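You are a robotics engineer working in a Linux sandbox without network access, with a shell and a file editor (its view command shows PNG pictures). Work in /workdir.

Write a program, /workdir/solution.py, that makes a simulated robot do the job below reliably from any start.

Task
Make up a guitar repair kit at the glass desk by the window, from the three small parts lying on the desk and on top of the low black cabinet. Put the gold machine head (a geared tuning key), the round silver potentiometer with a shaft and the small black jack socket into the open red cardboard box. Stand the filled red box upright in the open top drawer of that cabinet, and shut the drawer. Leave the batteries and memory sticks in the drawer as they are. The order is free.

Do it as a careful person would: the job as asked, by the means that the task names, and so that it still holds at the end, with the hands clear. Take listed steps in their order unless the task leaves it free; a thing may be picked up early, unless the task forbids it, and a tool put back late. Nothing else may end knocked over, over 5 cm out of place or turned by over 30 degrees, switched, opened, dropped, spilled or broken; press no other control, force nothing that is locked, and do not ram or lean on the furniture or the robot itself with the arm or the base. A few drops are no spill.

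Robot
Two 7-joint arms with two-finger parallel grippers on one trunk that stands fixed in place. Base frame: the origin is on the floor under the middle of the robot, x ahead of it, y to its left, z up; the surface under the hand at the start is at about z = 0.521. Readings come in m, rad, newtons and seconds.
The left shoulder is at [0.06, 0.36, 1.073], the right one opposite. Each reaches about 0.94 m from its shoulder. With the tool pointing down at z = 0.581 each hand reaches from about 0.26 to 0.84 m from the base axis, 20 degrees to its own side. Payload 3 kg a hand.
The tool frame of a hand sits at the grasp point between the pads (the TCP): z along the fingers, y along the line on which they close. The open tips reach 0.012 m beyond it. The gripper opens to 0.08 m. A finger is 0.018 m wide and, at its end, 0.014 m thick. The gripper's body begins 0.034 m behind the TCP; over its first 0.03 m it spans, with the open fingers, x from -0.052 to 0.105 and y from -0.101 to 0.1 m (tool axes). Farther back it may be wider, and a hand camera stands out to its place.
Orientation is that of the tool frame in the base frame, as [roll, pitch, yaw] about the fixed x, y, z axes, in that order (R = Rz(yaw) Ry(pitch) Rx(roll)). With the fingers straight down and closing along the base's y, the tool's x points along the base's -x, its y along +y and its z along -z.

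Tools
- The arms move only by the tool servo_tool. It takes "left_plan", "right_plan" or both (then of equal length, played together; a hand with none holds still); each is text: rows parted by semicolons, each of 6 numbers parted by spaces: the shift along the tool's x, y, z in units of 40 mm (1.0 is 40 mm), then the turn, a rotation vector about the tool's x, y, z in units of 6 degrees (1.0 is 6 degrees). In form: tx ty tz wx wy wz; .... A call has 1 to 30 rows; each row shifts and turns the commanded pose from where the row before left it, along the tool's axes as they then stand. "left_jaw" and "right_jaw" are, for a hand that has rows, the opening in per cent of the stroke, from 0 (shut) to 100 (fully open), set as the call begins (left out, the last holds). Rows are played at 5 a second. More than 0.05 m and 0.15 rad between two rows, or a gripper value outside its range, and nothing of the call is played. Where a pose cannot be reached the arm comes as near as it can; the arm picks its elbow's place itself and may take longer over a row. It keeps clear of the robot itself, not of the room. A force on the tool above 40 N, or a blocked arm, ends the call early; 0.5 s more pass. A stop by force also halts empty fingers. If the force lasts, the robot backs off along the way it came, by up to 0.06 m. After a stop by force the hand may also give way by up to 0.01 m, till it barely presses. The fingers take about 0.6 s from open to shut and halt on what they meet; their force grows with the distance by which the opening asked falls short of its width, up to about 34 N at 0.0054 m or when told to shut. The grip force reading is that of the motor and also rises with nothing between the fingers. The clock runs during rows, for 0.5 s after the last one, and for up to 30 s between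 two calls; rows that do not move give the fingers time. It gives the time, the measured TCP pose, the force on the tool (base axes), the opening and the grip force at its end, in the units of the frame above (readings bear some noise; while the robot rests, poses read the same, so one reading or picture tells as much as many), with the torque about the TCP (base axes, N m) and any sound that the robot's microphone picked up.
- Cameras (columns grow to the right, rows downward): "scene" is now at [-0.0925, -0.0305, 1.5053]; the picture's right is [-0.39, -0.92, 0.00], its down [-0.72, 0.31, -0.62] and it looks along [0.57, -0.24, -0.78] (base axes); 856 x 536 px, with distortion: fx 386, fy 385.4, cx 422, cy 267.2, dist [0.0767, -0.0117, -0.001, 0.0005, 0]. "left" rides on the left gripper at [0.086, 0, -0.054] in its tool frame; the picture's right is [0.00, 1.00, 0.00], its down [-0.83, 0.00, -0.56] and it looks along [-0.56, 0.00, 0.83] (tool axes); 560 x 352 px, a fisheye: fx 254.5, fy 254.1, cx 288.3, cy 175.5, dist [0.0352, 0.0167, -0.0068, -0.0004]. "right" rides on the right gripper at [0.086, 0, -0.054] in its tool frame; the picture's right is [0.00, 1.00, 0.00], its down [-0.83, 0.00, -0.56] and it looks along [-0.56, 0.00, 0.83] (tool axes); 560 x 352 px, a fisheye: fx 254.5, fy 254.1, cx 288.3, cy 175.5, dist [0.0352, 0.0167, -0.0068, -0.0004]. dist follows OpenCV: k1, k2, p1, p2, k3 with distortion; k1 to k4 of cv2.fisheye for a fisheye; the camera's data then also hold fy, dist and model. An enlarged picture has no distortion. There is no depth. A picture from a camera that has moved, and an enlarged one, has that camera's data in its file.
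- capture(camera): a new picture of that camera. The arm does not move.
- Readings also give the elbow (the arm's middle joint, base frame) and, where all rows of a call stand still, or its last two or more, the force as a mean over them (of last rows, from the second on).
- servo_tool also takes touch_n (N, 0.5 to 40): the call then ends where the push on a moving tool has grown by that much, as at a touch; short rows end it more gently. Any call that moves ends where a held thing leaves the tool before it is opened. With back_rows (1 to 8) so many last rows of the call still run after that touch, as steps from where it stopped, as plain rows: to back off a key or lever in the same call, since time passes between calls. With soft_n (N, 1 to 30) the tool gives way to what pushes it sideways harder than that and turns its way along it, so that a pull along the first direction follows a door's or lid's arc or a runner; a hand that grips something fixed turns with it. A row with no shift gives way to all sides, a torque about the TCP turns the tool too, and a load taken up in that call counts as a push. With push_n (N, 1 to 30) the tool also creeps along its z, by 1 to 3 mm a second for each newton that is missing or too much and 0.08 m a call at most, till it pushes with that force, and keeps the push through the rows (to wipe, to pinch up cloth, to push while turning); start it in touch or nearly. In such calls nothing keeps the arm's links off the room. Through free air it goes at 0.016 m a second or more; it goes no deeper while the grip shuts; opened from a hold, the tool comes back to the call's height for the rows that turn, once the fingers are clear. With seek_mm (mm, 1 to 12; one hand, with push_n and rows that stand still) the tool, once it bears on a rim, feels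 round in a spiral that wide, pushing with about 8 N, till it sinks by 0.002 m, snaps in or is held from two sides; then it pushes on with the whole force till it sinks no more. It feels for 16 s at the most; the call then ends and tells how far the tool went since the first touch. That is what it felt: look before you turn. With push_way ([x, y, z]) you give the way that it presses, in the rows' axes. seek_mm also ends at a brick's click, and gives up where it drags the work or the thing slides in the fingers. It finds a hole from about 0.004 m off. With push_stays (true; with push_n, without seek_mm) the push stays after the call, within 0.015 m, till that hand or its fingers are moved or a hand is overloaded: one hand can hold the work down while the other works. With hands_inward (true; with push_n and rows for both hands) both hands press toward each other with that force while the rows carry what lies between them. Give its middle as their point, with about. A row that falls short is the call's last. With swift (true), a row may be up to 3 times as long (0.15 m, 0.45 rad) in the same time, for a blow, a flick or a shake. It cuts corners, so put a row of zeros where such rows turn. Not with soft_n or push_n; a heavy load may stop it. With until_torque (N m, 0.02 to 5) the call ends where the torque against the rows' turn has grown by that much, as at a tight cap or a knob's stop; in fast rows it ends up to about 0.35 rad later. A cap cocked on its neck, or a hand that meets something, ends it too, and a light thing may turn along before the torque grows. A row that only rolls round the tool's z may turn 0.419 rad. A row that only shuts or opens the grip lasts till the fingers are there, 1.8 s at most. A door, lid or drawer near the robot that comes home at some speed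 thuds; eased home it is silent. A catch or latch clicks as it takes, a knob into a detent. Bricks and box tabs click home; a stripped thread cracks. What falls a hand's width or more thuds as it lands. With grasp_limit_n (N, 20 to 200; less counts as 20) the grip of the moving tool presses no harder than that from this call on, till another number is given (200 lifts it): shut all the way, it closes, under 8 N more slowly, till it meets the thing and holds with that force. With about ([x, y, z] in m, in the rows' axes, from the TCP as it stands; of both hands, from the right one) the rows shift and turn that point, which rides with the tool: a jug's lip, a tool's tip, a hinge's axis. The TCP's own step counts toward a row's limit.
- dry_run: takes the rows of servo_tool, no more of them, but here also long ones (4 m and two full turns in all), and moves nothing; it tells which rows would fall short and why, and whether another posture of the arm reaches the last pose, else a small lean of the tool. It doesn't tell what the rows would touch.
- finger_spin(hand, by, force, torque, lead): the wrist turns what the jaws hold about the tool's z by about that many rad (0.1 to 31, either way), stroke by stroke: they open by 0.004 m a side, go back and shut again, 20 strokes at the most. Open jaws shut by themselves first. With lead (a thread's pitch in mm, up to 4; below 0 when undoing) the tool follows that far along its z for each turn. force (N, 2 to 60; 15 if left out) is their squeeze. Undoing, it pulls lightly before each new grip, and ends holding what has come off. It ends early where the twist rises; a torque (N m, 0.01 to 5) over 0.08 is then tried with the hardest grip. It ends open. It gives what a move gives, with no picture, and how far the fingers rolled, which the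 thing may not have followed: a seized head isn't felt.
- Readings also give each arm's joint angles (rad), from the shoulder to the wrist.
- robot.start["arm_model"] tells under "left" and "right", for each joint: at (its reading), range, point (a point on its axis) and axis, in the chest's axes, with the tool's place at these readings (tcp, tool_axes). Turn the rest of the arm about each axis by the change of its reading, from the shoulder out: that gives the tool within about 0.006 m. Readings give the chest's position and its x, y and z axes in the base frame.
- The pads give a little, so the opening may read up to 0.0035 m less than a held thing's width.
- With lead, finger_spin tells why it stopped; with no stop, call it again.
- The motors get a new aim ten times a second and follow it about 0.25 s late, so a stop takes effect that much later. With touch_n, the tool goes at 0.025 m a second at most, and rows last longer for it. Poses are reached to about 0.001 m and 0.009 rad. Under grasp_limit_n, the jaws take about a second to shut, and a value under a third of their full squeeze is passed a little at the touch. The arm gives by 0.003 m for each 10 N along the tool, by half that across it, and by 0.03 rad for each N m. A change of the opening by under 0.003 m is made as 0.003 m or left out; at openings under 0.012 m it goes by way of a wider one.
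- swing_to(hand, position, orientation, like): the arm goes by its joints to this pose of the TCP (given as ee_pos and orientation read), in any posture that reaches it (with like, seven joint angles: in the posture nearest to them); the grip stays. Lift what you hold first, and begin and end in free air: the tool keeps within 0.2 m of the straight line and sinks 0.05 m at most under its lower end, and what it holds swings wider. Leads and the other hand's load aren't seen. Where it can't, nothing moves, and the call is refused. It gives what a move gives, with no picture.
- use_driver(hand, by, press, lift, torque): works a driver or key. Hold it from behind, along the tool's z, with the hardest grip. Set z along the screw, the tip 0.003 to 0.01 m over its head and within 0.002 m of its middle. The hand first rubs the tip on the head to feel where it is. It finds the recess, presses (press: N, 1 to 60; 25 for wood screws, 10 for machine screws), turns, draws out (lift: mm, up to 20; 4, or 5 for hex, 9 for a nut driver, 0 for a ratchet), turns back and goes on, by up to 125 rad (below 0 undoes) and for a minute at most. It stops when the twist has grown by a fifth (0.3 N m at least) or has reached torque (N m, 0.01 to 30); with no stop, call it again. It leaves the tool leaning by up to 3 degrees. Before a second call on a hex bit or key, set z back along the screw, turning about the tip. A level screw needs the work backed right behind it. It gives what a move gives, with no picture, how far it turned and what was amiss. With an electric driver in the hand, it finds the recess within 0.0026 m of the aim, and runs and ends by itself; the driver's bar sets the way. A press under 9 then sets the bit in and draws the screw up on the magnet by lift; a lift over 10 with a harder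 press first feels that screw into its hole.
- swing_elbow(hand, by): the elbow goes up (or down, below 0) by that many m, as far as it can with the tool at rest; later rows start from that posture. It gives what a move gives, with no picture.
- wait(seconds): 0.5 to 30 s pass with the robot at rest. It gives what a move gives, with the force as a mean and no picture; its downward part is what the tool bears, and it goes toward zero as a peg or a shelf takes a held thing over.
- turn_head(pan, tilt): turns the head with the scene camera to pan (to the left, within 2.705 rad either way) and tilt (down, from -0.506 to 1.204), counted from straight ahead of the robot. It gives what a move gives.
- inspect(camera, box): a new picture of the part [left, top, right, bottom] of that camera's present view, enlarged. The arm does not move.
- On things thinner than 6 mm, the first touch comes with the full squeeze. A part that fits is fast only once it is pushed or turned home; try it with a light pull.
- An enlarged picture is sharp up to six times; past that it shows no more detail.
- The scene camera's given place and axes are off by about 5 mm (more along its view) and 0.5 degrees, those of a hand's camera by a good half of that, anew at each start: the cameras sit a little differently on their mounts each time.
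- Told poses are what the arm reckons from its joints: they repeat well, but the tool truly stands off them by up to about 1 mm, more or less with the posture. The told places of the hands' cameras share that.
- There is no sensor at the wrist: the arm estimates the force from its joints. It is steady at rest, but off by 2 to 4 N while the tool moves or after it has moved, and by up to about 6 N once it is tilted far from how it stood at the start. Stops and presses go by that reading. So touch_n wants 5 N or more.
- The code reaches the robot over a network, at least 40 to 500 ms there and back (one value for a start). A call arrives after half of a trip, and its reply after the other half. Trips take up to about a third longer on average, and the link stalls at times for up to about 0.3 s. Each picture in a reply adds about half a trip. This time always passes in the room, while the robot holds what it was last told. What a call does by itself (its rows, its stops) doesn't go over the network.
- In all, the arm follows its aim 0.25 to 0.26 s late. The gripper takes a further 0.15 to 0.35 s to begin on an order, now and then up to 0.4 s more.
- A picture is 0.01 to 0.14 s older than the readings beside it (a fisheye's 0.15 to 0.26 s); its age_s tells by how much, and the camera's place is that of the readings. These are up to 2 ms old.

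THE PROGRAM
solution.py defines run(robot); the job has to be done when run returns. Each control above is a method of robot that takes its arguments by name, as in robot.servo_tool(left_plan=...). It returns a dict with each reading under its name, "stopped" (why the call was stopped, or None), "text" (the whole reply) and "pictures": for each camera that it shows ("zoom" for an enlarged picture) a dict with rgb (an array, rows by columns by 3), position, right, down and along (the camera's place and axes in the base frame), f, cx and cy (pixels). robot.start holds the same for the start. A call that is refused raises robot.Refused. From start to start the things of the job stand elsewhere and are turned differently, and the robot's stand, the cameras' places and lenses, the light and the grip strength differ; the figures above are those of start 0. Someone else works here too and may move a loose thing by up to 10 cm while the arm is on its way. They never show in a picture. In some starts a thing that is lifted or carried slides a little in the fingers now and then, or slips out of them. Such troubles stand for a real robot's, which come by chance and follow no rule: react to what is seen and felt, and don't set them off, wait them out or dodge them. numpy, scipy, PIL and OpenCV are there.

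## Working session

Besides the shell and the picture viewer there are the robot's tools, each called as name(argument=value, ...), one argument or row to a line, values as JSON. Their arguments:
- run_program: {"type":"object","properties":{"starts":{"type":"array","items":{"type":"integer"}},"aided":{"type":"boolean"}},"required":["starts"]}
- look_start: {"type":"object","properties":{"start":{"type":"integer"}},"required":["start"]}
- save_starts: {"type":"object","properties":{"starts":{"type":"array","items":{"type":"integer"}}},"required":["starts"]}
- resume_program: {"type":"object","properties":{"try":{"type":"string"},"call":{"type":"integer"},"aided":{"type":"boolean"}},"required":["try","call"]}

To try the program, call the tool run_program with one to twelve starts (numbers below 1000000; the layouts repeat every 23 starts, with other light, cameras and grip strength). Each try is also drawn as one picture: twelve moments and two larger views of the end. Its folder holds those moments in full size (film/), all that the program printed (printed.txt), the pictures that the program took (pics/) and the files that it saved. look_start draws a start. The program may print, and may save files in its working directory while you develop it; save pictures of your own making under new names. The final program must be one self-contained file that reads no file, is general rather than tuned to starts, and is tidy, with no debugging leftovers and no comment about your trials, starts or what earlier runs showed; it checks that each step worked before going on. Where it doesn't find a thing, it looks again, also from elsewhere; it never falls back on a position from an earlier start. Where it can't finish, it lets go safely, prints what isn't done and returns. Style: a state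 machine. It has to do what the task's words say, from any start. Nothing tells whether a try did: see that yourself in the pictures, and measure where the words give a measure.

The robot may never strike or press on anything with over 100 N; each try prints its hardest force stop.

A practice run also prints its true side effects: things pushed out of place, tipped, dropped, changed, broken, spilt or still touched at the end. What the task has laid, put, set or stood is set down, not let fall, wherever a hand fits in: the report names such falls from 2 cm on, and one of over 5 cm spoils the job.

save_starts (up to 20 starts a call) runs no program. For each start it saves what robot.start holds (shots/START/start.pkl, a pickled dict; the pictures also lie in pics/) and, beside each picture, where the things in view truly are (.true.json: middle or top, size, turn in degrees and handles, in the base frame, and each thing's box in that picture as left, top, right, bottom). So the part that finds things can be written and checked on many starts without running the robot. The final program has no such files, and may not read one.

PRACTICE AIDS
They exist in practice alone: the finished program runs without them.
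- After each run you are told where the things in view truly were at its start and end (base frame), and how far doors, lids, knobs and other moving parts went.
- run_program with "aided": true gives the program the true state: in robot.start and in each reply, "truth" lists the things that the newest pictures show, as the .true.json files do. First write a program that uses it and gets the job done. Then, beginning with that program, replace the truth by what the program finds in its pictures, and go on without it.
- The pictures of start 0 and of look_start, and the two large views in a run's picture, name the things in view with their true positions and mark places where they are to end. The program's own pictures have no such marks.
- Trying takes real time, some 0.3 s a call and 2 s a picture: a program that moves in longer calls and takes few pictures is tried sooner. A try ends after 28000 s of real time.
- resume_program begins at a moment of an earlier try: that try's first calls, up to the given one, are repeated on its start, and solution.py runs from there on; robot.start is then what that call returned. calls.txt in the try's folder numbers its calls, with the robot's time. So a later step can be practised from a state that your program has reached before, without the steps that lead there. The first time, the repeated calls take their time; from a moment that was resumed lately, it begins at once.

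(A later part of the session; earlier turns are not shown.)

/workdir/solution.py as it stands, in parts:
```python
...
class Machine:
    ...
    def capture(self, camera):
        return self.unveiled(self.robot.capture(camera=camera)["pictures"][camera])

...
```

View /workdir/runs/042_start153/film.png

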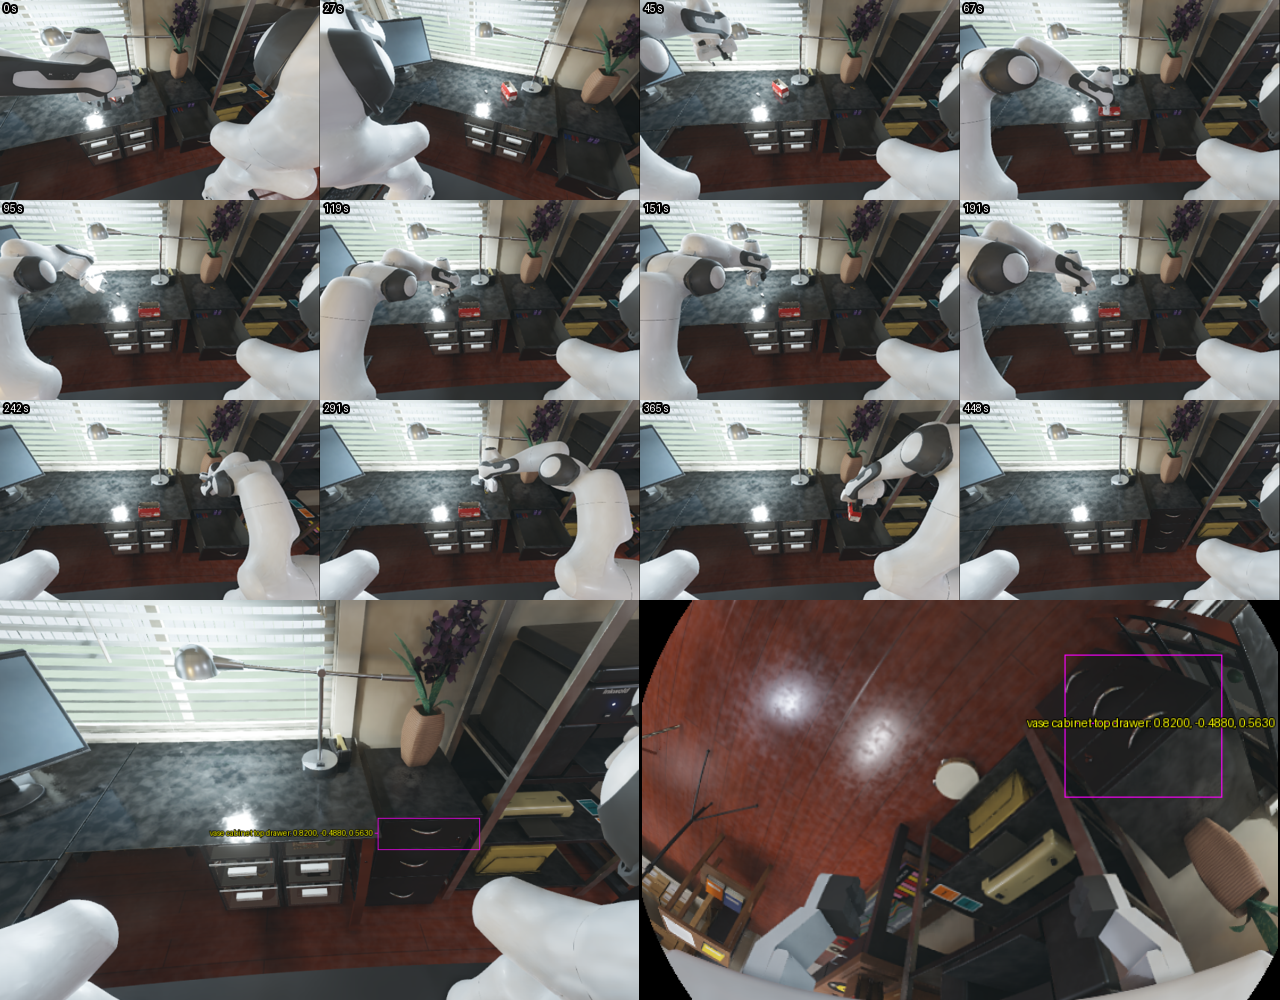

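```bash
cd /workdir; cat > dev/stub_where.py <<'E'
def run(robot):
    s = robot.start
    print({k: s[k] for k in s if k.startswith("right_") or k == "stopped"})
    for c in ("right",):
        for t in robot.capture(camera=c).get("truth") or []:
            if any(w in t["name"] for w in ("tea box",)):
                print(c, t)
E
cp dev/stub_where.py solution.py
```

```text
(no output)
```

resume_program(
  try="runs/042_start153",
  call=166,
  aided=true,
)

```text
start 153: the program ran to its end; ended at 335 s after 1 calls; force stops 0; side effects: shelf tea box3 is still touched; picture: runs/045_start153/film.png
truly, at the start (base frame, m): spare machine head middle [0.893, -0.529, 0.708], turned -37.0 degrees; tea box middle [0.807, 0.068, 0.789], turned -146.0 degrees; two hundred fifty k potentiometer middle [0.655, 0.18, 0.765], turned 174.0 degrees; jack socket middle [0.778, 0.232, 0.758], turned -56.0 degrees; vcab top [0.579, -0.488, 0.521], turned -90.0 degrees; vase cabinet top drawer middle [0.52, -0.488, 0.563], slid to 0.3 (shut 0.0, open 0.328); printer power button middle [0.697, -0.88, 1.055], slid to -0.0 (shut 0.0, open 0.002)
truly, at the end (base frame, m): spare machine head middle [0.613, -0.053, 0.783], turned -179.0 degrees; tea box middle [0.616, -0.06, 0.789], turned 104.0 degrees; two hundred fifty k potentiometer middle [0.616, -0.075, 0.768], turned -178.0 degrees; jack socket middle [0.609, -0.041, 0.761], turned -77.0 degrees; vcab top [0.579, -0.488, 0.521], turned -90.0 degrees; vase cabinet top drawer middle [0.52, -0.488, 0.563], slid to 0.3 (shut 0.0, open 0.328); desk lamp switch middle [0.871, -0.086, 0.791], turned to 7.0 degrees (shut -7.0, open 7.0); desk lamp middle [0.913, -0.086, 0.933], turned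 0.0 degrees; old mixes tape case middle [0.751, -0.016, 0.503], turned -87.0 degrees; egg shaker middle [0.737, -0.123, 0.488], turned -91.0 degrees; rehearsal tape case middle [0.751, -0.016, 0.486], turned -90.0 degrees; outer tower top drawer middle [0.837, -0.052, 0.522], slid to 0.0 (shut 0.0, open 0.296); lessons tape case middle [0.751, -0.016, 0.469], turned -88.0 degrees; tape dispenser middle [1.004, -0.178, 0.786], turned 10.0 degrees; computer mouse middle [0.305, 0.675, 0.675], turned 20.0 degrees; memory stick middle [0.73, -0.396, 0.525], turned -89.0 degrees
truly, parts that move: vase cabinet top drawer slides from 0 (shut) to 328 (open) mm: 300 at the start, 300 to 300 on the way, 300 at the end; printer power button slides from 0 (shut) to 2 (open) mm: -0 at the start, -0 to -0 on the way, -0 at the end; desk lamp arm turns from -25 (shut) to 20 (open) degrees: -0 at the start, -0 to -0 on the way, -0 at the end; desk lamp switch turns from -7 (shut) to 7 (open) degrees: 7 at the start, 7 to 7 on the way, 7 at the end; outer tower top drawer slides from 0 (shut) to 296 (open) mm: 0 at the start, 0 to 0 on the way, 0 at the end; inner tower top drawer slides from 0 (shut) to 296 (open) mm: 0 at the start, 0 to 0 on the way, 0 at the end; vase cabinet middle drawer slides from 0 (shut) to 328 (open) mm: 0 at the start, 0 to 0 on the way, 0 at the end
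{'stopped': 'stopped in row 5 (right hand): the held thing left the tool; the commanded pose is now the measured one', 'right_ee_pos': [0.6217, -0.0816, 0.8135], 'right_orientation': [-3.14, 0.0, -1.319], 'right_contact_force': [-1.6, 1.0, -2.5], 'right_torque': [-0.32, -0.19, 0.15], 'right_grip_width': 0.0596, 'right_grip_force': 21.4, 'right_joint angles': [0.4, 0.611, 0.063, 1.913, -0.061, 0.62, -1.321], 'right_elbow': [0.2869, -0.2588, 1.285]}
right {'name': 'tea box', 'centre': [0.616, -0.06, 0.789], 'size': [0.14, 0.066, 0.078], 'yaw': 104.0, 'tilt': 0, 'foot_top_z': [0.75, 0.828]}
```

```bash
cd /workdir; cp dev/final_v2.py solution.py; cmp solution.py dev/final_v2.py && echo restored
```

```text
restored
```

run_program(
  starts=[160,161,162,163,164,165,166,167,168,169,170,171],
)

```text
start 160: the program ran to its end; ended at 312 s after 163 calls; force stops 0; side effects: none; picture: runs/046_start160/film.png
truly, at the start (base frame, m): spare machine head middle [0.702, 0.766, 0.708], turned 65.0 degrees; tea box middle [0.363, 0.852, 0.789], turned -121.0 degrees; two hundred fifty k potentiometer middle [-0.008, 1.132, 0.765], turned -167.0 degrees; jack socket middle [0.062, 1.017, 0.758], turned 67.0 degrees; vcab top [0.472, 0.559, 0.521], turned -45.0 degrees; vase cabinet top drawer middle [0.43, 0.518, 0.563], slid to 0.3 (shut 0.0, open 0.328); desk lamp arm middle [0.335, 1.168, 1.136], turned to -0.0 degrees (shut -25.0, open 20.0)
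truly, at the end (base frame, m): spare machine head middle [0.625, 0.739, 0.533], turned 13.0 degrees; vase cabinet top drawer middle [0.642, 0.73, 0.563], slid to -0.0 (shut 0.0, open 0.328)
truly, parts that move: vase cabinet top drawer slides from 0 (shut) to 328 (open) mm: 300 at the start, -0 to 300 on the way, -0 at the end; desk lamp arm turns from -25 (shut) to 20 (open) degrees: -0 at the start, -0 to -0 on the way, -0 at the end; desk lamp switch turns from -7 (shut) to 7 (open) degrees: 7 at the start, 7 to 7 on the way, 7 at the end; vase cabinet lock turns from 0 (shut) to 90 (open) degrees: -0 at the start, -0 to -0 on the way, 0 at the end; vase cabinet middle drawer slides from 0 (shut) to 328 (open) mm: 0 at the start, 0 to 0 on the way, 0 at the end; outer tower top drawer slides from 0 (shut) to 296 (open) mm: 0 at the start, 0 to 0 on the way, 0 at the end; inner tower top drawer slides from 0 (shut) to 296 (open) mm: 0 at the start, 0 to 0 on the way, 0 at the end; laminator heat knob turns from 0 (shut) to 270 (open) degrees: 0 at the start, 0 to 0 on the way, 0 at the end
The kit is in the drawer and the drawer is shut.

start 161: the program ran to its end; ended at 287 s after 133 calls; force stops 0; side effects: none; picture: runs/046_start161/film.png
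truly, at the start (base frame, m): spare machine head middle [0.767, -0.546, 0.708], turned 86.0 degrees; tea box middle [0.699, -0.05, 0.789], turned -157.0 degrees; two hundred fifty k potentiometer middle [0.62, 0.28, 0.765], turned 68.0 degrees; jack socket middle [0.756, 0.09, 0.758], turned -72.0 degrees; vcab top [0.579, -0.488, 0.521], turned -90.0 degrees; vase cabinet top drawer middle [0.52, -0.488, 0.563], slid to 0.3 (shut 0.0, open 0.328)
truly, at the end (base frame, m): spare machine head middle [0.849, -0.486, 0.542], turned 55.0 degrees; tea box middle [0.808, -0.492, 0.56], turned 180.0 degrees; vase cabinet top drawer middle [0.82, -0.488, 0.563], slid to -0.0 (shut 0.0, open 0.328); computer mouse middle [0.305, 0.675, 0.675], turned 20.0 degrees
truly, parts that move: vase cabinet top drawer slides from 0 (shut) to 328 (open) mm: 300 at the start, -0 to 300 on the way, -0 at the end; desk lamp arm turns from -25 (shut) to 20 (open) degrees: -0 at the start, -0 to -0 on the way, -0 at the end; desk lamp switch turns from -7 (shut) to 7 (open) degrees: 7 at the start, 7 to 7 on the way, 7 at the end; inner tower top drawer slides from 0 (shut) to 296 (open) mm: 0 at the start, 0 to 0 on the way, 0 at the end; outer tower top drawer slides from 0 (shut) to 296 (open) mm: 0 at the start, 0 to 0 on the way, 0 at the end; printer power button slides from 0 (shut) to 2 (open) mm: -0 at the start, -0 to -0 on the way, -0 at the end; vase cabinet middle drawer slides from 0 (shut) to 328 (open) mm: 0 at the start, 0 to 0 on the way, 0 at the end; vase cabinet lock turns from 0 (shut) to 90 (open) degrees: 0 at the start, 0 to 0 on the way, 0 at the end
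The kit is in the drawer and the drawer is shut.

start 162: the program ran to its end; ended at 298 s after 158 calls; force stops 0; side effects: none; picture: runs/046_start162/film.png
truly, at the start (base frame, m): spare machine head middle [0.772, -0.51, 0.708], turned -148.0 degrees; tea box middle [0.748, 0.092, 0.789], turned -52.0 degrees; two hundred fifty k potentiometer middle [0.706, 0.266, 0.765], turned 41.0 degrees; jack socket middle [0.666, 0.321, 0.758], turned 126.0 degrees; vcab top [0.579, -0.388, 0.521], turned -90.0 degrees; vase cabinet top drawer middle [0.52, -0.388, 0.563], slid to 0.3 (shut 0.0, open 0.328); desk lamp arm middle [0.913, 0.139, 1.136], turned to -0.0 degrees (shut -25.0, open 20.0); desk lamp switch middle [0.871, 0.014, 0.791], turned to 7.0 degrees (shut -7.0, open 7.0); desk lamp middle [0.913, 0.014, 0.933], turned 0.0 degrees
truly, at the end (base frame, m): spare machine head middle [0.825, -0.393, 0.558], turned 80.0 degrees; tea box middle [0.813, -0.391, 0.56], turned 180.0 degrees; vase cabinet top drawer middle [0.82, -0.388, 0.563], slid to -0.0 (shut 0.0, open 0.328)
truly, parts that move: vase cabinet top drawer slides from 0 (shut) to 328 (open) mm: 300 at the start, -0 to 300 on the way, -0 at the end; desk lamp arm turns from -25 (shut) to 20 (open) degrees: -0 at the start, -0 to -0 on the way, -0 at the end; desk lamp switch turns from -7 (shut) to 7 (open) degrees: 7 at the start, 7 to 7 on the way, 7 at the end; printer power button slides from 0 (shut) to 2 (open) mm: -0 at the start, -0 to -0 on the way, -0 at the end; outer tower top drawer slides from 0 (shut) to 296 (open) mm: 0 at the start, 0 to 0 on the way, 0 at the end; inner tower top drawer slides from 0 (shut) to 296 (open) mm: 0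 at the start, 0 to 0 on the way, 0 at the end; printer paper cassette slides from 0 (shut) to 268 (open) mm: 0 at the start, 0 to 0 on the way, 0 at the end; vase cabinet middle drawer slides from 0 (shut) to 328 (open) mm: 0 at the start, 0 to 0 on the way, 0 at the end
The kit is in the drawer and the drawer is shut.

start 163: the program ran to its end; ended at 296 s after 150 calls; force stops 0; side effects: none; picture: runs/046_start163/film.png
truly, at the start (base frame, m): spare machine head middle [0.878, -0.257, 0.708], turned -10.0 degrees; tea box middle [0.836, 0.089, 0.789], turned -50.0 degrees; two hundred fifty k potentiometer middle [0.879, 0.366, 0.765], turned 67.0 degrees; jack socket middle [0.849, 0.262, 0.758], turned 162.0 degrees; vcab top [0.729, -0.338, 0.521], turned -90.0 degrees; vase cabinet top drawer middle [0.67, -0.338, 0.563], slid to 0.3 (shut 0.0, open 0.328)
truly, at the end (base frame, m): spare machine head middle [0.958, -0.334, 0.558], turned 88.0 degrees; tea box middle [0.957, -0.337, 0.56], turned 179.0 degrees; vase cabinet top drawer middle [0.97, -0.338, 0.563], slid to -0.0 (shut 0.0, open 0.328)
truly, parts that move: vase cabinet top drawer slides from 0 (shut) to 328 (open) mm: 300 at the start, -0 to 300 on the way, -0 at the end; desk lamp arm turns from -25 (shut) to 20 (open) degrees: -0 at the start, -0 to -0 on the way, -0 at the end; desk lamp switch turns from -7 (shut) to 7 (open) degrees: 7 at the start, 7 to 7 on the way, 7 at the end; outer tower top drawer slides from 0 (shut) to 296 (open) mm: 0 at the start, 0 to 0 on the way, 0 at the end; inner tower top drawer slides from 0 (shut) to 296 (open) mm: 0 at the start, 0 to 0 on the way, 0 at the end; printer power button slides from 0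 (shut) to 2 (open) mm: -0 at the start, -0 to -0 on the way, -0 at the end; printer copy button slides from 0 (shut) to 2 (open) mm: -0 at the start, -0 to -0 on the way, -0 at the end; vase cabinet lock turns from 0 (shut) to 90 (open) degrees: -0 at the start, -0 to -0 on the way, 0 at the end
The kit is in the drawer and the drawer is shut.

start 164: the program ran to its end; ended at 331 s after 166 calls; force stops 0; side effects: none; picture: runs/046_start164/film.png
truly, at the start (base frame, m): spare machine head middle [0.794, -0.431, 0.708], turned 180.0 degrees; tea box middle [0.71, -0.109, 0.789], turned -107.0 degrees; two hundred fifty k potentiometer middle [0.578, 0.347, 0.765], turned 89.0 degrees; jack socket middle [0.835, 0.331, 0.758], turned 144.0 degrees; vcab top [0.579, -0.438, 0.521], turned -90.0 degrees; vase cabinet top drawer middle [0.52, -0.438, 0.563], slid to 0.3 (shut 0.0, open 0.328); printer power button middle [0.697, -0.83, 1.055], slid to -0.0 (shut 0.0, open 0.002)
truly, at the end (base frame, m): spare machine head middle [0.808, -0.434, 0.561], turned -76.0 degrees; tea box middle [0.82, -0.437, 0.56], turned 179.0 degrees; vase cabinet top drawer middle [0.82, -0.438, 0.563], slid to -0.0 (shut 0.0, open 0.328); printer power button middle [0.697, -0.83, 1.055], slid to -0.0 (shut 0.0, open 0.002); computer mouse middle [0.305, 0.725, 0.675], turned 20.0 degrees
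truly, parts that move: vase cabinet top drawer slides from 0 (shut) to 328 (open) mm: 300 at the start, -0 to 300 on the way, -0 at the end; printer power button slides from 0 (shut) to 2 (open) mm: -0 at the start, -0 to -0 on the way, -0 at the end; desk lamp switch turns from -7 (shut) to 7 (open) degrees: 7 at the start, 7 to 7 on the way, 7 at the end; desk lamp arm turns from -25 (shut) to 20 (open) degrees: -0 at the start, -0 to -0 on the way, -0 at the end; outer tower top drawer slides from 0 (shut) to 296 (open) mm: 0 at the start, 0 to 0 on the way, 0 at the end; inner tower top drawer slides from 0 (shut) to 296 (open) mm: 0 at the start, 0 to 0 on the way, 0 at the end; vase cabinet middle drawer slides from 0 (shut) to 328 (open) mm: 0 at the start, 0 to 0 on the way, 0 at the end; vase cabinet lock turns from 0 (shut) to 90 (open) degrees: 0 at the start, 0 to 0 on the way, 0 at the end
pick_part: the fingers missed the jack socket
The kit is in the drawer and the drawer is shut.

start 165: the program ran to its end; ended at 319 s after 140 calls; force stops 0; side effects: none; picture: runs/046_start165/film.png
truly, at the start (base frame, m): spare machine head middle [0.779, -0.347, 0.708], turned -7.0 degrees; tea box middle [0.59, 0.207, 0.789], turned 155.0 degrees; two hundred fifty k potentiometer middle [0.774, 0.143, 0.765], turned 85.0 degrees; jack socket middle [0.697, 0.289, 0.758], turned -39.0 degrees; vcab top [0.579, -0.388, 0.521], turned -90.0 degrees; vase cabinet top drawer middle [0.52, -0.388, 0.563], slid to 0.3 (shut 0.0, open 0.328); desk lamp arm middle [0.913, 0.139, 1.136], turned to -0.0 degrees (shut -25.0, open 20.0); desk lamp switch middle [0.871, 0.014, 0.791], turned to 7.0 degrees (shut -7.0, open 7.0); desk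 lamp middle [0.913, 0.014, 0.933], turned 0.0 degrees
truly, at the end (base frame, m): spare machine head middle [0.802, -0.396, 0.555], turned -96.0 degrees; tea box middle [0.815, -0.39, 0.56], turned 0.0 degrees; vase cabinet top drawer middle [0.82, -0.388, 0.563], slid to -0.0 (shut 0.0, open 0.328); printer power button middle [0.697, -0.78, 1.055], slid to -0.0 (shut 0.0, open 0.002)
truly, parts that move: vase cabinet top drawer slides from 0 (shut) to 328 (open) mm: 300 at the start, -0 to 300 on the way, -0 at the end; desk lamp arm turns from -25 (shut) to 20 (open) degrees: -0 at the start, -0 to -0 on the way, -0 at the end; desk lamp switch turns from -7 (shut) to 7 (open) degrees: 7 at the start, 7 to 7 on the way, 7 at the end; printer power button slides from 0 (shut) to 2 (open) mm: -0 at the start, -0 to -0 on the way, -0 at the end; inner tower top drawer slides from 0 (shut) to 296 (open) mm: 0 at the start, 0 to 0 on the way, 0 at the end; outer tower top drawer slides from 0 (shut) to 296 (open) mm: 0 at the start, 0 to 0 on the way, 0 at the end; vase cabinet middle drawer slides from 0 (shut) to 328 (open) mm: 0 at the start, 0 to 0 on the way, 0 at the end; vase cabinet lock turns from 0 (shut) to 90 (open) degrees: 0 at the start, 0 to 0 on the way, 0 at the end
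The kit is in the drawer and the drawer is shut.

start 166: the program ran to its end; ended at 301 s after 147 calls; force stops 0; side effects: none; picture: runs/046_start166/film.png
truly, at the start (base frame, m): spare machine head middle [0.896, -0.646, 0.708], turned 130.0 degrees; tea box middle [0.565, -0.045, 0.789], turned 91.0 degrees; two hundred fifty k potentiometer middle [0.712, 0.16, 0.765], turned 123.0 degrees; jack socket middle [0.837, 0.12, 0.758], turned -78.0 degrees; vcab top [0.579, -0.488, 0.521], turned -90.0 degrees; vase cabinet top drawer middle [0.52, -0.488, 0.563], slid to 0.3 (shut 0.0, open 0.328); printer power button middle [0.697, -0.88, 1.055], slid to -0.0 (shut 0.0, open 0.002)
truly, at the end (base frame, m): spare machine head middle [0.797, -0.489, 0.558], turned -89.0 degrees; tea box middle [0.81, -0.489, 0.56], turned 0.0 degrees; vase cabinet top drawer middle [0.82, -0.488, 0.563], slid to -0.0 (shut 0.0, open 0.328); computer mouse middle [0.305, 0.675, 0.675], turned 20.0 degrees
truly, parts that move: vase cabinet top drawer slides from 0 (shut) to 328 (open) mm: 300 at the start, -0 to 300 on the way, -0 at the end; printer power button slides from 0 (shut) to 2 (open) mm: -0 at the start, -0 to -0 on the way, -0 at the end; desk lamp arm turns from -25 (shut) to 20 (open) degrees: -0 at the start, -0 to -0 on the way, -0 at the end; desk lamp switch turns from -7 (shut) to 7 (open) degrees: 7 at the start, 7 to 7 on the way, 7 at the end; inner tower top drawer slides from 0 (shut) to 296 (open) mm: 0 at the start, 0 to 0 on the way, 0 at the end; outer tower top drawer slides from 0 (shut) to 296 (open) mm: 0 at the start, 0 to 0 on the way, 0 at the end; laminator heat knob turns from 0 (shut) to 270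 (open) degrees: 0 at the start, 0 to 0 on the way, 0 at the end; printer paper cassette slides from 0 (shut) to 268 (open) mm: 0 at the start, 0 to 0 on the way, 0 at the end
The kit is in the drawer and the drawer is shut.

start 167: the program ran to its end; ended at 326 s after 161 calls; force stops 0; side effects: none; picture: runs/046_start167/film.png
truly, at the start (base frame, m): spare machine head middle [0.834, -0.634, 0.708], turned 160.0 degrees; tea box middle [0.626, -0.192, 0.789], turned 127.0 degrees; two hundred fifty k potentiometer middle [0.555, 0.22, 0.765], turned -64.0 degrees; jack socket middle [0.772, 0.086, 0.758], turned -166.0 degrees; vcab top [0.579, -0.538, 0.521], turned -90.0 degrees; vase cabinet top drawer middle [0.52, -0.538, 0.563], slid to 0.3 (shut 0.0, open 0.328); desk lamp arm middle [0.913, -0.011, 1.136], turned to -0.0 degrees (shut -25.0, open 20.0); desk lamp switch middle [0.871, -0.136, 0.791], turned to 7.0 degrees (shut -7.0, open 7.0)
truly, at the end (base frame, m): spare machine head middle [0.827, -0.543, 0.561], turned 113.0 degrees; tea box middle [0.812, -0.538, 0.56], turned -179.0 degrees; vase cabinet top drawer middle [0.82, -0.538, 0.563], slid to -0.0 (shut 0.0, open 0.328); computer mouse middle [0.305, 0.625, 0.675], turned 20.0 degrees
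truly, parts that move: vase cabinet top drawer slides from 0 (shut) to 328 (open) mm: 300 at the start, -0 to 300 on the way, -0 at the end; desk lamp arm turns from -25 (shut) to 20 (open) degrees: -0 at the start, -0 to -0 on the way, -0 at the end; desk lamp switch turns from -7 (shut) to 7 (open) degrees: 7 at the start, 7 to 7 on the way, 7 at the end; printer power button slides from 0 (shut) to 2 (open) mm: -0 at the start, -0 to -0 on the way, -0 at the end; outer tower top drawer slides from 0 (shut) to 296 (open) mm: 0 at the start, 0 to 0 on the way, 0 at the end; inner tower top drawer slides from 0 (shut) to 296 (open) mm: 0 at the start, 0 to 0 on the way, 0 at the end; printer paper cassette slides from 0 (shut) to 268 (open) mm: 0 at the start, 0 to 0 on the way, 0 at the end; vase cabinet middle drawer slides from 0 (shut) to 328 (open) mm: 0 at the start, 0 to 0 on the way, 0 at the end
The kit is in the drawer and the drawer is shut.

start 168: the program ran to its end; ended at 470 s after 263 calls; force stops 0; side effects: none; picture: runs/046_start168/film.png
truly, at the start (base frame, m): spare machine head middle [0.908, -0.389, 0.708], turned 136.0 degrees; tea box middle [0.698, 0.117, 0.789], turned -47.0 degrees; two hundred fifty k potentiometer middle [0.771, 0.319, 0.765], turned 57.0 degrees; jack socket middle [0.7, 0.269, 0.758], turned -153.0 degrees; vcab top [0.679, -0.388, 0.521], turned -90.0 degrees; vase cabinet top drawer middle [0.62, -0.388, 0.563], slid to 0.3 (shut 0.0, open 0.328); desk lamp arm middle [1.013, 0.139, 1.136], turned to -0.0 degrees (shut -25.0, open 20.0)
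truly, at the end (base frame, m): spare machine head middle [0.908, -0.359, 0.541], turned -122.0 degrees; tea box middle [0.913, -0.38, 0.56], turned 180.0 degrees; vase cabinet top drawer middle [0.92, -0.388, 0.563], slid to -0.0 (shut 0.0, open 0.328)
truly, parts that move: vase cabinet top drawer slides from 0 (shut) to 328 (open) mm: 300 at the start, -0 to 300 on the way, -0 at the end; desk lamp arm turns from -25 (shut) to 20 (open) degrees: -0 at the start, -0 to -0 on the way, -0 at the end; printer power button slides from 0 (shut) to 2 (open) mm: -0 at the start, -0 to -0 on the way, -0 at the end; desk lamp switch turns from -7 (shut) to 7 (open) degrees: 7 at the start, 7 to 7 on the way, 7 at the end; inner tower top drawer slides from 0 (shut) to 296 (open) mm: 0 at the start, 0 to 0 on the way, 0 at the end; outer tower top drawer slides from 0 (shut) to 296 (open) mm: 0 at the start, 0 to 0 on the way, 0 at the end; vase cabinet lock turns from 0 (shut) to 90 (open) degrees: -0 at the start, -0 to -0 on the way, 0 at the end; vase cabinet middle drawer slides from 0 (shut) to 328 (open) mm: 0 at the start, 0 to 0 on the way, 0 at the end
pick_part: the jack socket is not where it was
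The kit is in the drawer and the drawer is shut.

start 169: the program ran to its end; ended at 295 s after 150 calls; force stops 0; side effects: none; picture: runs/046_start169/film.png
truly, at the start (base frame, m): spare machine head middle [0.918, -0.311, 0.708], turned 13.0 degrees; tea box middle [0.819, 0.026, 0.789], turned -174.0 degrees; two hundred fifty k potentiometer middle [0.787, 0.197, 0.765], turned -44.0 degrees; jack socket middle [0.949, 0.284, 0.758], turned -156.0 degrees; vcab top [0.679, -0.388, 0.521], turned -90.0 degrees; vase cabinet top drawer middle [0.62, -0.388, 0.563], slid to 0.3 (shut 0.0, open 0.328)
truly, at the end (base frame, m): spare machine head middle [0.924, -0.401, 0.545], turned 67.0 degrees; tea box middle [0.914, -0.386, 0.56], turned 179.0 degrees; vase cabinet top drawer middle [0.92, -0.388, 0.563], slid to -0.0 (shut 0.0, open 0.328)
truly, parts that move: vase cabinet top drawer slides from 0 (shut) to 328 (open) mm: 300 at the start, -0 to 300 on the way, -0 at the end; desk lamp arm turns from -25 (shut) to 20 (open) degrees: -0 at the start, -0 to -0 on the way, -0 at the end; desk lamp switch turns from -7 (shut) to 7 (open) degrees: 7 at the start, 7 to 7 on the way, 7 at the end; outer tower top drawer slides from 0 (shut) to 296 (open) mm: 0 at the start, 0 to 0 on the way, 0 at the end; inner tower top drawer slides from 0 (shut) to 296 (open) mm: 0 at the start, 0 to 0 on the way, 0 at the end; printer power button slides from 0 (shut) to 2 (open) mm: -0 at the start, -0 to -0 on the way, -0 at the end; vase cabinet lock turns from 0 (shut) to 90 (open) degrees: -0 at the start, -0 to -0 on the way, 0 at the end; vase cabinet middle drawer slides from 0 (shut) to 328 (open) mm: 0 at the start, 0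 to 0 on the way, 0 at the end
The kit is in the drawer and the drawer is shut.

start 170: the program ran to its end; ended at 292 s after 156 calls; force stops 1, the hardest at 40 N; side effects: none; picture: runs/046_start170/film.png
truly, at the start (base frame, m): spare machine head middle [0.899, -0.235, 0.708], turned 154.0 degrees; tea box middle [0.736, 0.182, 0.789], turned -140.0 degrees; two hundred fifty k potentiometer middle [0.62, 0.257, 0.765], turned -162.0 degrees; jack socket middle [0.854, 0.29, 0.758], turned -75.0 degrees; vcab top [0.579, -0.388, 0.521], turned -90.0 degrees; vase cabinet top drawer middle [0.52, -0.388, 0.563], slid to 0.3 (shut 0.0, open 0.328); desk lamp arm middle [0.913, 0.139, 1.136], turned to -0.0 degrees (shut -25.0, open 20.0)
truly, at the end (base frame, m): spare machine head middle [0.828, -0.372, 0.558], turned 164.0 degrees; tea box middle [0.826, -0.379, 0.56], turned -90.0 degrees; vase cabinet top drawer middle [0.82, -0.388, 0.563], slid to -0.0 (shut 0.0, open 0.328); printer power button middle [0.697, -0.78, 1.055], slid to -0.0 (shut 0.0, open 0.002)
truly, parts that move: vase cabinet top drawer slides from 0 (shut) to 328 (open) mm: 300 at the start, -0 to 300 on the way, -0 at the end; desk lamp arm turns from -25 (shut) to 20 (open) degrees: -0 at the start, -0 to -0 on the way, -0 at the end; printer power button slides from 0 (shut) to 2 (open) mm: -0 at the start, -0 to -0 on the way, -0 at the end; inner tower top drawer slides from 0 (shut) to 296 (open) mm: 0 at the start, 0 to 0 on the way, 0 at the end; desk lamp switch turns from -7 (shut) to 7 (open) degrees: 7 at the start, 7 to 7 on the way, 7 at the end; outer tower top drawer slides from 0 (shut) to 296 (open) mm: 0 at the start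, 0 to 0 on the way, 0 at the end; vase cabinet middle drawer slides from 0 (shut) to 328 (open) mm: 0 at the start, 0 to 0 on the way, 0 at the end; vase cabinet lock turns from 0 (shut) to 90 (open) degrees: 0 at the start, 0 to 0 on the way, 0 at the end
The kit is in the drawer and the drawer is shut.

start 171: the program ran to its end; ended at 365 s after 190 calls; force stops 0; side effects: none; picture: runs/046_start171/film.png
truly, at the start (base frame, m): spare machine head middle [0.847, -0.519, 0.708], turned -43.0 degrees; tea box middle [0.737, 0.014, 0.789], turned 50.0 degrees; two hundred fifty k potentiometer middle [0.667, 0.181, 0.765], turned -70.0 degrees; jack socket middle [0.812, 0.277, 0.758], turned 74.0 degrees; vcab top [0.579, -0.388, 0.521], turned -90.0 degrees; vase cabinet top drawer middle [0.52, -0.388, 0.563], slid to 0.3 (shut 0.0, open 0.328); desk lamp switch middle [0.871, 0.014, 0.791], turned to 7.0 degrees (shut -7.0, open 7.0); desk lamp middle [0.913, 0.014, 0.933], turned 0.0 degrees
truly, at the end (base frame, m): spare machine head middle [0.807, -0.395, 0.545], turned -48.0 degrees; tea box middle [0.807, -0.383, 0.56], turned 0.0 degrees; vase cabinet top drawer middle [0.82, -0.388, 0.563], slid to -0.0 (shut 0.0, open 0.328); printer power button middle [0.697, -0.78, 1.055], slid to -0.0 (shut 0.0, open 0.002); computer mouse middle [0.305, 0.775, 0.675], turned 20.0 degrees
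truly, parts that move: vase cabinet top drawer slides from 0 (shut) to 328 (open) mm: 300 at the start, -0 to 300 on the way, -0 at the end; desk lamp switch turns from -7 (shut) to 7 (open) degrees: 7 at the start, 7 to 7 on the way, 7 at the end; printer power button slides from 0 (shut) to 2 (open) mm: -0 at the start, -0 to -0 on the way, -0 at the end; inner tower top drawer slides from 0 (shut) to 296 (open) mm: 0 at the start, 0 to 0 on the way, 0 at the end; desk lamp arm turns from -25 (shut) to 20 (open) degrees: -0 at the start, -0 to -0 on the way, -0 at the end; outer tower top drawer slides from 0 (shut) to 296 (open) mm: 0 at the start, 0 to 0 on the way, 0 at the end; printer paper cassette slides from 0 (shut) to 268 (open) mm: 0 at the start, 0 to 0 on the way, 0 at the end; laminator heat knob turns from 0 (shut) to 270 (open) degrees: 0 at the start, 0 to 0 on the way, 0 at the end
put_part: the jack socket slipped from the fingers
pick_part: the fingers missed the jack socket
The kit is in the drawer and the drawer is shut.
```

```bash
cd /workdir; awk '{printf "%s:%s:%s  ", $1,$2,substr($4,1,5)}' runs/046_start170/calls.txt; echo; grep -v -E "^[0-9]+ [0-9.]+ s [a-z_]+$" runs/046_start170/calls.txt; cat runs/046_start170/printed.txt
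```

```text
1:12.2:swing  2:13.6:swing  3:15.1:swing  4:16.6:swing  5:18.0:swing  6:19.5:swing  7:21.0:turn_  8:21.1:captu  9:21.2:inspe  10:31.1:turn_  11:31.2:captu  12:31.3:inspe  13:33.5:turn_  14:33.6:captu  15:33.7:inspe  16:36.7:turn_  17:36.7:captu  18:36.9:inspe  19:42.2:inspe  20:47.6:inspe  21:49.3:turn_  22:49.4:captu  23:49.5:inspe  24:52.0:turn_  25:52.0:captu  26:52.2:inspe  27:53.9:inspe  28:57.8:servo  29:59.1:swing  30:60.4:swing  31:61.6:swing  32:62.7:wait  33:62.8:captu  34:67.5:servo  35:70.0:swing  36:72.5:swing  37:74.9:swing  38:76.0:wait  39:76.0:inspe  40:78.5:servo  41:82.8:servo  42:84.2:servo  43:85.5:servo  44:91.4:servo  45:92.4:wait  46:92.5:captu  47:94.1:servo  48:97.9:servo  49:99.3:servo  50:101.5:servo  51:102.5:wait  52:102.6:captu  53:106.7:servo  54:108.3:swing  55:109.7:swing  56:110.8:wait  57:110.8:inspe  58:114.0:servo  59:118.2:servo  60:119.6:servo  61:120.8:servo  62:124.4:servo  63:125.5:wait  64:125.5:captu  65:126.7:servo  66:130.8:servo  67:132.0:servo  68:134.2:servo  69:135.2:wait  70:135.3:captu  71:138.1:swing  72:140.1:swing  73:141.5:swing  74:142.8:swing  75:143.8:servo  76:145.3:swing  77:146.7:swing  78:148.7:swing  79:150.0:swing  80:151.3:swing  81:153.3:swing  82:154.4:wait  83:154.4:captu  84:155.9:servo  85:159.6:servo  86:161.7:servo  87:162.5:servo  88:163.6:servo  89:167.8:servo  90:171.6:servo  91:175.1:servo  92:178.9:servo  93:180.2:wait  94:181.2:servo  95:183.4:servo  96:184.4:wait  97:184.5:captu  98:185.8:servo  99:187.6:swing  100:189.1:swing  101:190.2:wait  102:190.3:captu  103:193.2:servo  104:194.7:swing  105:196.0:swing  106:197.4:swing  107:198.7:swing  108:199.9:swing  109:200.9:wait  110:201.0:inspe  111:203.4:servo  112:205.5:swing  113:207.4:swing  114:208.5:wait  115:208.6:inspe  116:211.2:servo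  117:212.8:swing  118:214.3:swing  119:215.4:wait  120:215.4:inspe  121:218.0:servo  122:219.8:swing  123:220.9:wait  124:220.9:inspe  125:222.2:servo  126:226.4:servo  127:228.7:servo  128:229.9:servo  129:236.1:servo  130:237.1:wait  131:237.2:captu  132:238.9:servo  133:243.3:servo  134:244.7:wait  135:246.1:servo  136:248.3:servo  137:249.4:wait  138:249.4:captu  139:250.8:servo  140:252.2:swing  141:253.5:swing  142:257.8:servo  143:264.4:servo  144:270.7:servo  145:274.9:servo  146:276.9:servo  147:278.2:servo  148:280.2:servo  149:281.7:servo  150:283.8:swing  151:285.7:swing  152:286.7:wait  153:286.8:captu  154:289.3:swing  155:290.7:swing  156:292.1:swing  
The kit is in the drawer and the drawer is shut.
```

View /workdir/runs/046_start170/film.png

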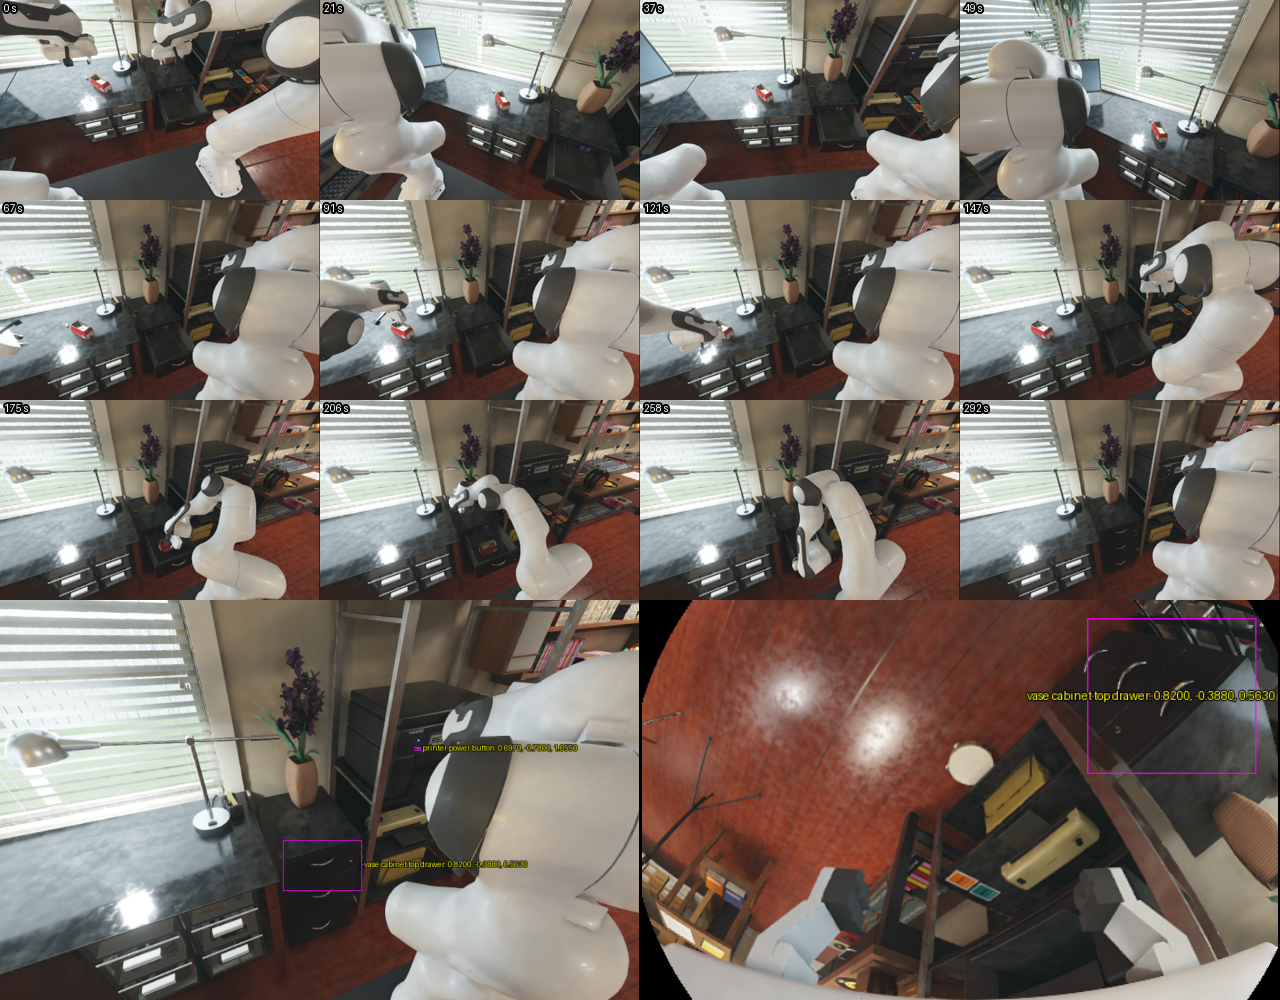

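```bash
cd /workdir; cat > dev/stub_where.py <<'E'
def run(robot):
    s = robot.start
    print({k: s[k] for k in s if k.startswith("right_") or k == "stopped"})
    for t in robot.capture(camera="right").get("truth") or []:
        if any(w in t["name"] for w in ("machine head", "tea box")):
            print(t)
E
cp dev/stub_where.py solution.py
```

```text
(no output)
```

resume_program(
  try="runs/046_start170",
  call=127,
  aided=true,
)

```text
start 170: the program ran to its end; ended at 229 s after 1 calls; force stops 1, the hardest at 40 N; side effects: machinehead is still touched; picture: runs/047_start170/film.png
truly, at the start (base frame, m): spare machine head middle [0.899, -0.235, 0.708], turned 154.0 degrees; tea box middle [0.736, 0.182, 0.789], turned -140.0 degrees; two hundred fifty k potentiometer middle [0.62, 0.257, 0.765], turned -162.0 degrees; jack socket middle [0.854, 0.29, 0.758], turned -75.0 degrees; vcab top [0.579, -0.388, 0.521], turned -90.0 degrees; vase cabinet top drawer middle [0.52, -0.388, 0.563], slid to 0.3 (shut 0.0, open 0.328); desk lamp arm middle [0.913, 0.139, 1.136], turned to -0.0 degrees (shut -25.0, open 20.0)
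truly, at the end (base frame, m): spare machine head middle [0.9, -0.233, 0.708], turned 153.0 degrees; tea box middle [0.526, -0.379, 0.56], turned -90.0 degrees; two hundred fifty k potentiometer middle [0.527, -0.398, 0.539], turned -169.0 degrees; jack socket middle [0.531, -0.365, 0.532], turned 89.0 degrees; vcab top [0.579, -0.388, 0.521], turned -90.0 degrees; vase cabinet top drawer middle [0.52, -0.388, 0.563], slid to 0.3 (shut 0.0, open 0.328); tape dispenser middle [1.004, -0.078, 0.786], turned 10.0 degrees; vase middle [1.012, -0.416, 0.81], turned 8.0 degrees; memory stick middle [0.731, -0.296, 0.525], turned -89.0 degrees; memory stick middle [0.73, -0.32, 0.525], turned -92.0 degrees; desk lamp switch middle [0.871, 0.014, 0.791], turned to 7.0 degrees (shut -7.0, open 7.0); desk lamp middle [0.913, 0.014, 0.933], turned 0.0 degrees; memory stick middle [0.733, -0.344, 0.525], turned -91.0 degrees; memory stick middle [0.732, -0.368, 0.525], turned -92.0 degrees; silk orchids middle [1.025, -0.417, 1.036], turned 0.0 degrees; egg shaker middle [0.856, -0.023, 0.488], turned -90.0 degrees
truly, parts that move: vase cabinet top drawer slides from 0 (shut) to 328 (open) mm: 300 at the start, 300 to 300 on the way, 300 at the end; desk lamp arm turns from -25 (shut) to 20 (open) degrees: -0 at the start, -0 to -0 on the way, -0 at the end; printer power button slides from 0 (shut) to 2 (open) mm: -0 at the start, -0 to -0 on the way, -0 at the end; inner tower top drawer slides from 0 (shut) to 296 (open) mm: 0 at the start, 0 to 0 on the way, 0 at the end; desk lamp switch turns from -7 (shut) to 7 (open) degrees: 7 at the start, 7 to 7 on the way, 7 at the end; outer tower top drawer slides from 0 (shut) to 296 (open) mm: 0 at the start, 0 to 0 on the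 way, 0 at the end; vase cabinet lock turns from 0 (shut) to 90 (open) degrees: -0 at the start, -0 to -0 on the way, 0 at the end; vase cabinet middle drawer slides from 0 (shut) to 328 (open) mm: 0 at the start, 0 to 0 on the way, 0 at the end
{'stopped': None, 'right_ee_pos': [0.8859, -0.2427, 0.7262], 'right_orientation': [-3.141, 0.251, -3.093], 'right_contact_force': [0.0, -1.3, 2.0], 'right_mean force': [0.35, -0.66, 0.84], 'right_torque': [0.04, -0.13, 0.06], 'right_grip_width': 0.0048, 'right_grip_force': 36.2, 'right_joint angles': [0.145, 1.477, -0.003, 0.604, -0.03, 0.81, 0.115], 'right_elbow': [0.3791, -0.313, 1.0199]}
{'name': 'spare machine head', 'centre': [0.9, -0.233, 0.708], 'size': [0.018, 0.043, 0.036], 'yaw': 153.0, 'tilt': 1, 'foot_top_z': [0.69, 0.726]}
{'name': 'tea box', 'centre': [0.526, -0.379, 0.56], 'size': [0.14, 0.066, 0.078], 'yaw': -90.0, 'tilt': 0, 'foot_top_z': [0.521, 0.599]}
```

```bash
cd /workdir; cp dev/final_v2.py solution.py; cmp solution.py dev/final_v2.py && echo restored
```

```text
restored
```

```bash
cd /workdir; cat > dev/stub_where.py <<'E'
def run(robot):
    s = robot.start
    print({k: s[k] for k in s if k.startswith("right_") or k == "stopped"})
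E
cp dev/stub_where.py solution.py
```

```text
(no output)
```

resume_program(
  try="runs/046_start170",
  call=126,
)

```text
start 170: the program ran to its end; ended at 226 s after 0 calls; force stops 1, the hardest at 40 N; side effects: none; picture: runs/048_start170/film.png
truly, at the start (base frame, m): spare machine head middle [0.899, -0.235, 0.708], turned 154.0 degrees; tea box middle [0.736, 0.182, 0.789], turned -140.0 degrees; two hundred fifty k potentiometer middle [0.62, 0.257, 0.765], turned -162.0 degrees; jack socket middle [0.854, 0.29, 0.758], turned -75.0 degrees; vcab top [0.579, -0.388, 0.521], turned -90.0 degrees; vase cabinet top drawer middle [0.52, -0.388, 0.563], slid to 0.3 (shut 0.0, open 0.328); desk lamp arm middle [0.913, 0.139, 1.136], turned to -0.0 degrees (shut -25.0, open 20.0)
truly, at the end (base frame, m): spare machine head middle [0.899, -0.235, 0.708], turned 154.0 degrees; tea box middle [0.526, -0.379, 0.56], turned -90.0 degrees; two hundred fifty k potentiometer middle [0.527, -0.398, 0.539], turned -169.0 degrees; jack socket middle [0.531, -0.365, 0.532], turned 89.0 degrees; vcab top [0.579, -0.388, 0.521], turned -90.0 degrees; vase cabinet top drawer middle [0.52, -0.388, 0.563], slid to 0.3 (shut 0.0, open 0.328); tape dispenser middle [1.004, -0.078, 0.786], turned 10.0 degrees; vase middle [1.012, -0.416, 0.81], turned 8.0 degrees; memory stick middle [0.731, -0.296, 0.525], turned -89.0 degrees; memory stick middle [0.73, -0.32, 0.525], turned -92.0 degrees; desk lamp switch middle [0.871, 0.014, 0.791], turned to 7.0 degrees (shut -7.0, open 7.0); desk lamp middle [0.913, 0.014, 0.933], turned 0.0 degrees; memory stick middle [0.733, -0.344, 0.525], turned -91.0 degrees; memory stick middle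 [0.732, -0.368, 0.525], turned -92.0 degrees; egg shaker middle [0.856, -0.023, 0.488], turned -90.0 degrees; silk orchids middle [1.025, -0.417, 1.036], turned 0.0 degrees
truly, parts that move: vase cabinet top drawer slides from 0 (shut) to 328 (open) mm: 300 at the start, 300 to 300 on the way, 300 at the end; desk lamp arm turns from -25 (shut) to 20 (open) degrees: -0 at the start, -0 to -0 on the way, -0 at the end; printer power button slides from 0 (shut) to 2 (open) mm: -0 at the start, -0 to -0 on the way, -0 at the end; inner tower top drawer slides from 0 (shut) to 296 (open) mm: 0 at the start, 0 to 0 on the way, 0 at the end; desk lamp switch turns from -7 (shut) to 7 (open) degrees: 7 at the start, 7 to 7 on the way, 7 at the end; outer tower top drawer slides from 0 (shut) to 296 (open) mm: 0 at the start, 0 to 0 on the way, 0 at the end; vase cabinet lock turns from 0 (shut) to 90 (open) degrees: -0 at the start, -0 to -0 on the way, 0 at the end; vase cabinet middle drawer slides from 0 (shut) to 328 (open) mm: 0 at the start, 0 to 0 on the way, 0 at the end
{'stopped': None, 'right_ee_pos': [0.8844, -0.2433, 0.7255], 'right_orientation': [3.142, 0.25, -3.091], 'right_contact_force': [0.6, -1.5, 0.3], 'right_torque': [0.11, 0.08, 0.01], 'right_grip_width': 0.0563, 'right_grip_force': 0.0, 'right_joint angles': [0.145, 1.454, -0.002, 0.648, -0.03, 0.792, 0.113], 'right_elbow': [0.3801, -0.313, 1.0282]}
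```

resume_program(
  try="runs/046_start170",
  call=86,
)

```text
start 170: the program ran to its end; ended at 162 s after 0 calls; force stops 0; side effects: shelf tea box3 is still touched; picture: runs/049_start170/film.png
truly, at the start (base frame, m): spare machine head middle [0.899, -0.235, 0.708], turned 154.0 degrees; tea box middle [0.736, 0.182, 0.789], turned -140.0 degrees; two hundred fifty k potentiometer middle [0.62, 0.257, 0.765], turned -162.0 degrees; jack socket middle [0.854, 0.29, 0.758], turned -75.0 degrees; vcab top [0.579, -0.388, 0.521], turned -90.0 degrees; vase cabinet top drawer middle [0.52, -0.388, 0.563], slid to 0.3 (shut 0.0, open 0.328); desk lamp arm middle [0.913, 0.139, 1.136], turned to -0.0 degrees (shut -25.0, open 20.0)
truly, at the end (base frame, m): spare machine head middle [0.899, -0.235, 0.708], turned 154.0 degrees; tea box middle [0.737, 0.181, 0.789], turned -139.0 degrees; two hundred fifty k potentiometer middle [0.724, 0.168, 0.768], turned 142.0 degrees; jack socket middle [0.75, 0.186, 0.761], turned 41.0 degrees; vcab top [0.579, -0.388, 0.521], turned -90.0 degrees; vase cabinet top drawer middle [0.52, -0.388, 0.563], slid to 0.3 (shut 0.0, open 0.328); desk lamp switch middle [0.871, 0.014, 0.791], turned to 7.0 degrees (shut -7.0, open 7.0); desk lamp middle [0.913, 0.014, 0.933], turned 0.0 degrees; old mixes tape case middle [0.751, 0.084, 0.503], turned -87.0 degrees; outer tower top drawer middle [0.837, 0.048, 0.522], slid to 0.0 (shut 0.0, open 0.296); rehearsal tape case middle [0.751, 0.084, 0.486], turned -90.0 degrees; lessons tape case middle [0.751, 0.084, 0.469], turned -88.0 degrees; inner tower top drawer middle [0.837, 0.357, 0.522], slid to 0.0 (shut 0.0, open 0.296); tape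 dispenser middle [1.004, -0.078, 0.786], turned 10.0 degrees; desk lamp arm middle [0.913, 0.139, 1.136], turned to -0.0 degrees (shut -25.0, open 20.0); egg shaker middle [0.737, -0.023, 0.488], turned -91.0 degrees
truly, parts that move: vase cabinet top drawer slides from 0 (shut) to 328 (open) mm: 300 at the start, 300 to 300 on the way, 300 at the end; desk lamp arm turns from -25 (shut) to 20 (open) degrees: -0 at the start, -0 to -0 on the way, -0 at the end; printer power button slides from 0 (shut) to 2 (open) mm: -0 at the start, -0 to -0 on the way, -0 at the end; inner tower top drawer slides from 0 (shut) to 296 (open) mm: 0 at the start, 0 to 0 on the way, 0 at the end; desk lamp switch turns from -7 (shut) to 7 (open) degrees: 7 at the start, 7 to 7 on the way, 7 at the end; outer tower top drawer slides from 0 (shut) to 296 (open) mm: 0 at the start, 0 to 0 on the way, 0 at the end
{'stopped': None, 'right_ee_pos': [0.7313, 0.1777, 0.8102], 'right_orientation': [3.136, 0.394, -2.424], 'right_contact_force': [1.4, -1.3, 1.3], 'right_mean force': [0.91, -1.23, 0.17], 'right_torque': [0.31, 0.14, 0.1], 'right_grip_width': 0.0643, 'right_grip_force': 21.6, 'right_joint angles': [0.66, 1.264, 0.028, 0.836, -0.002, 0.648, -0.054], 'right_elbow': [0.3161, -0.158, 1.0899]}
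```

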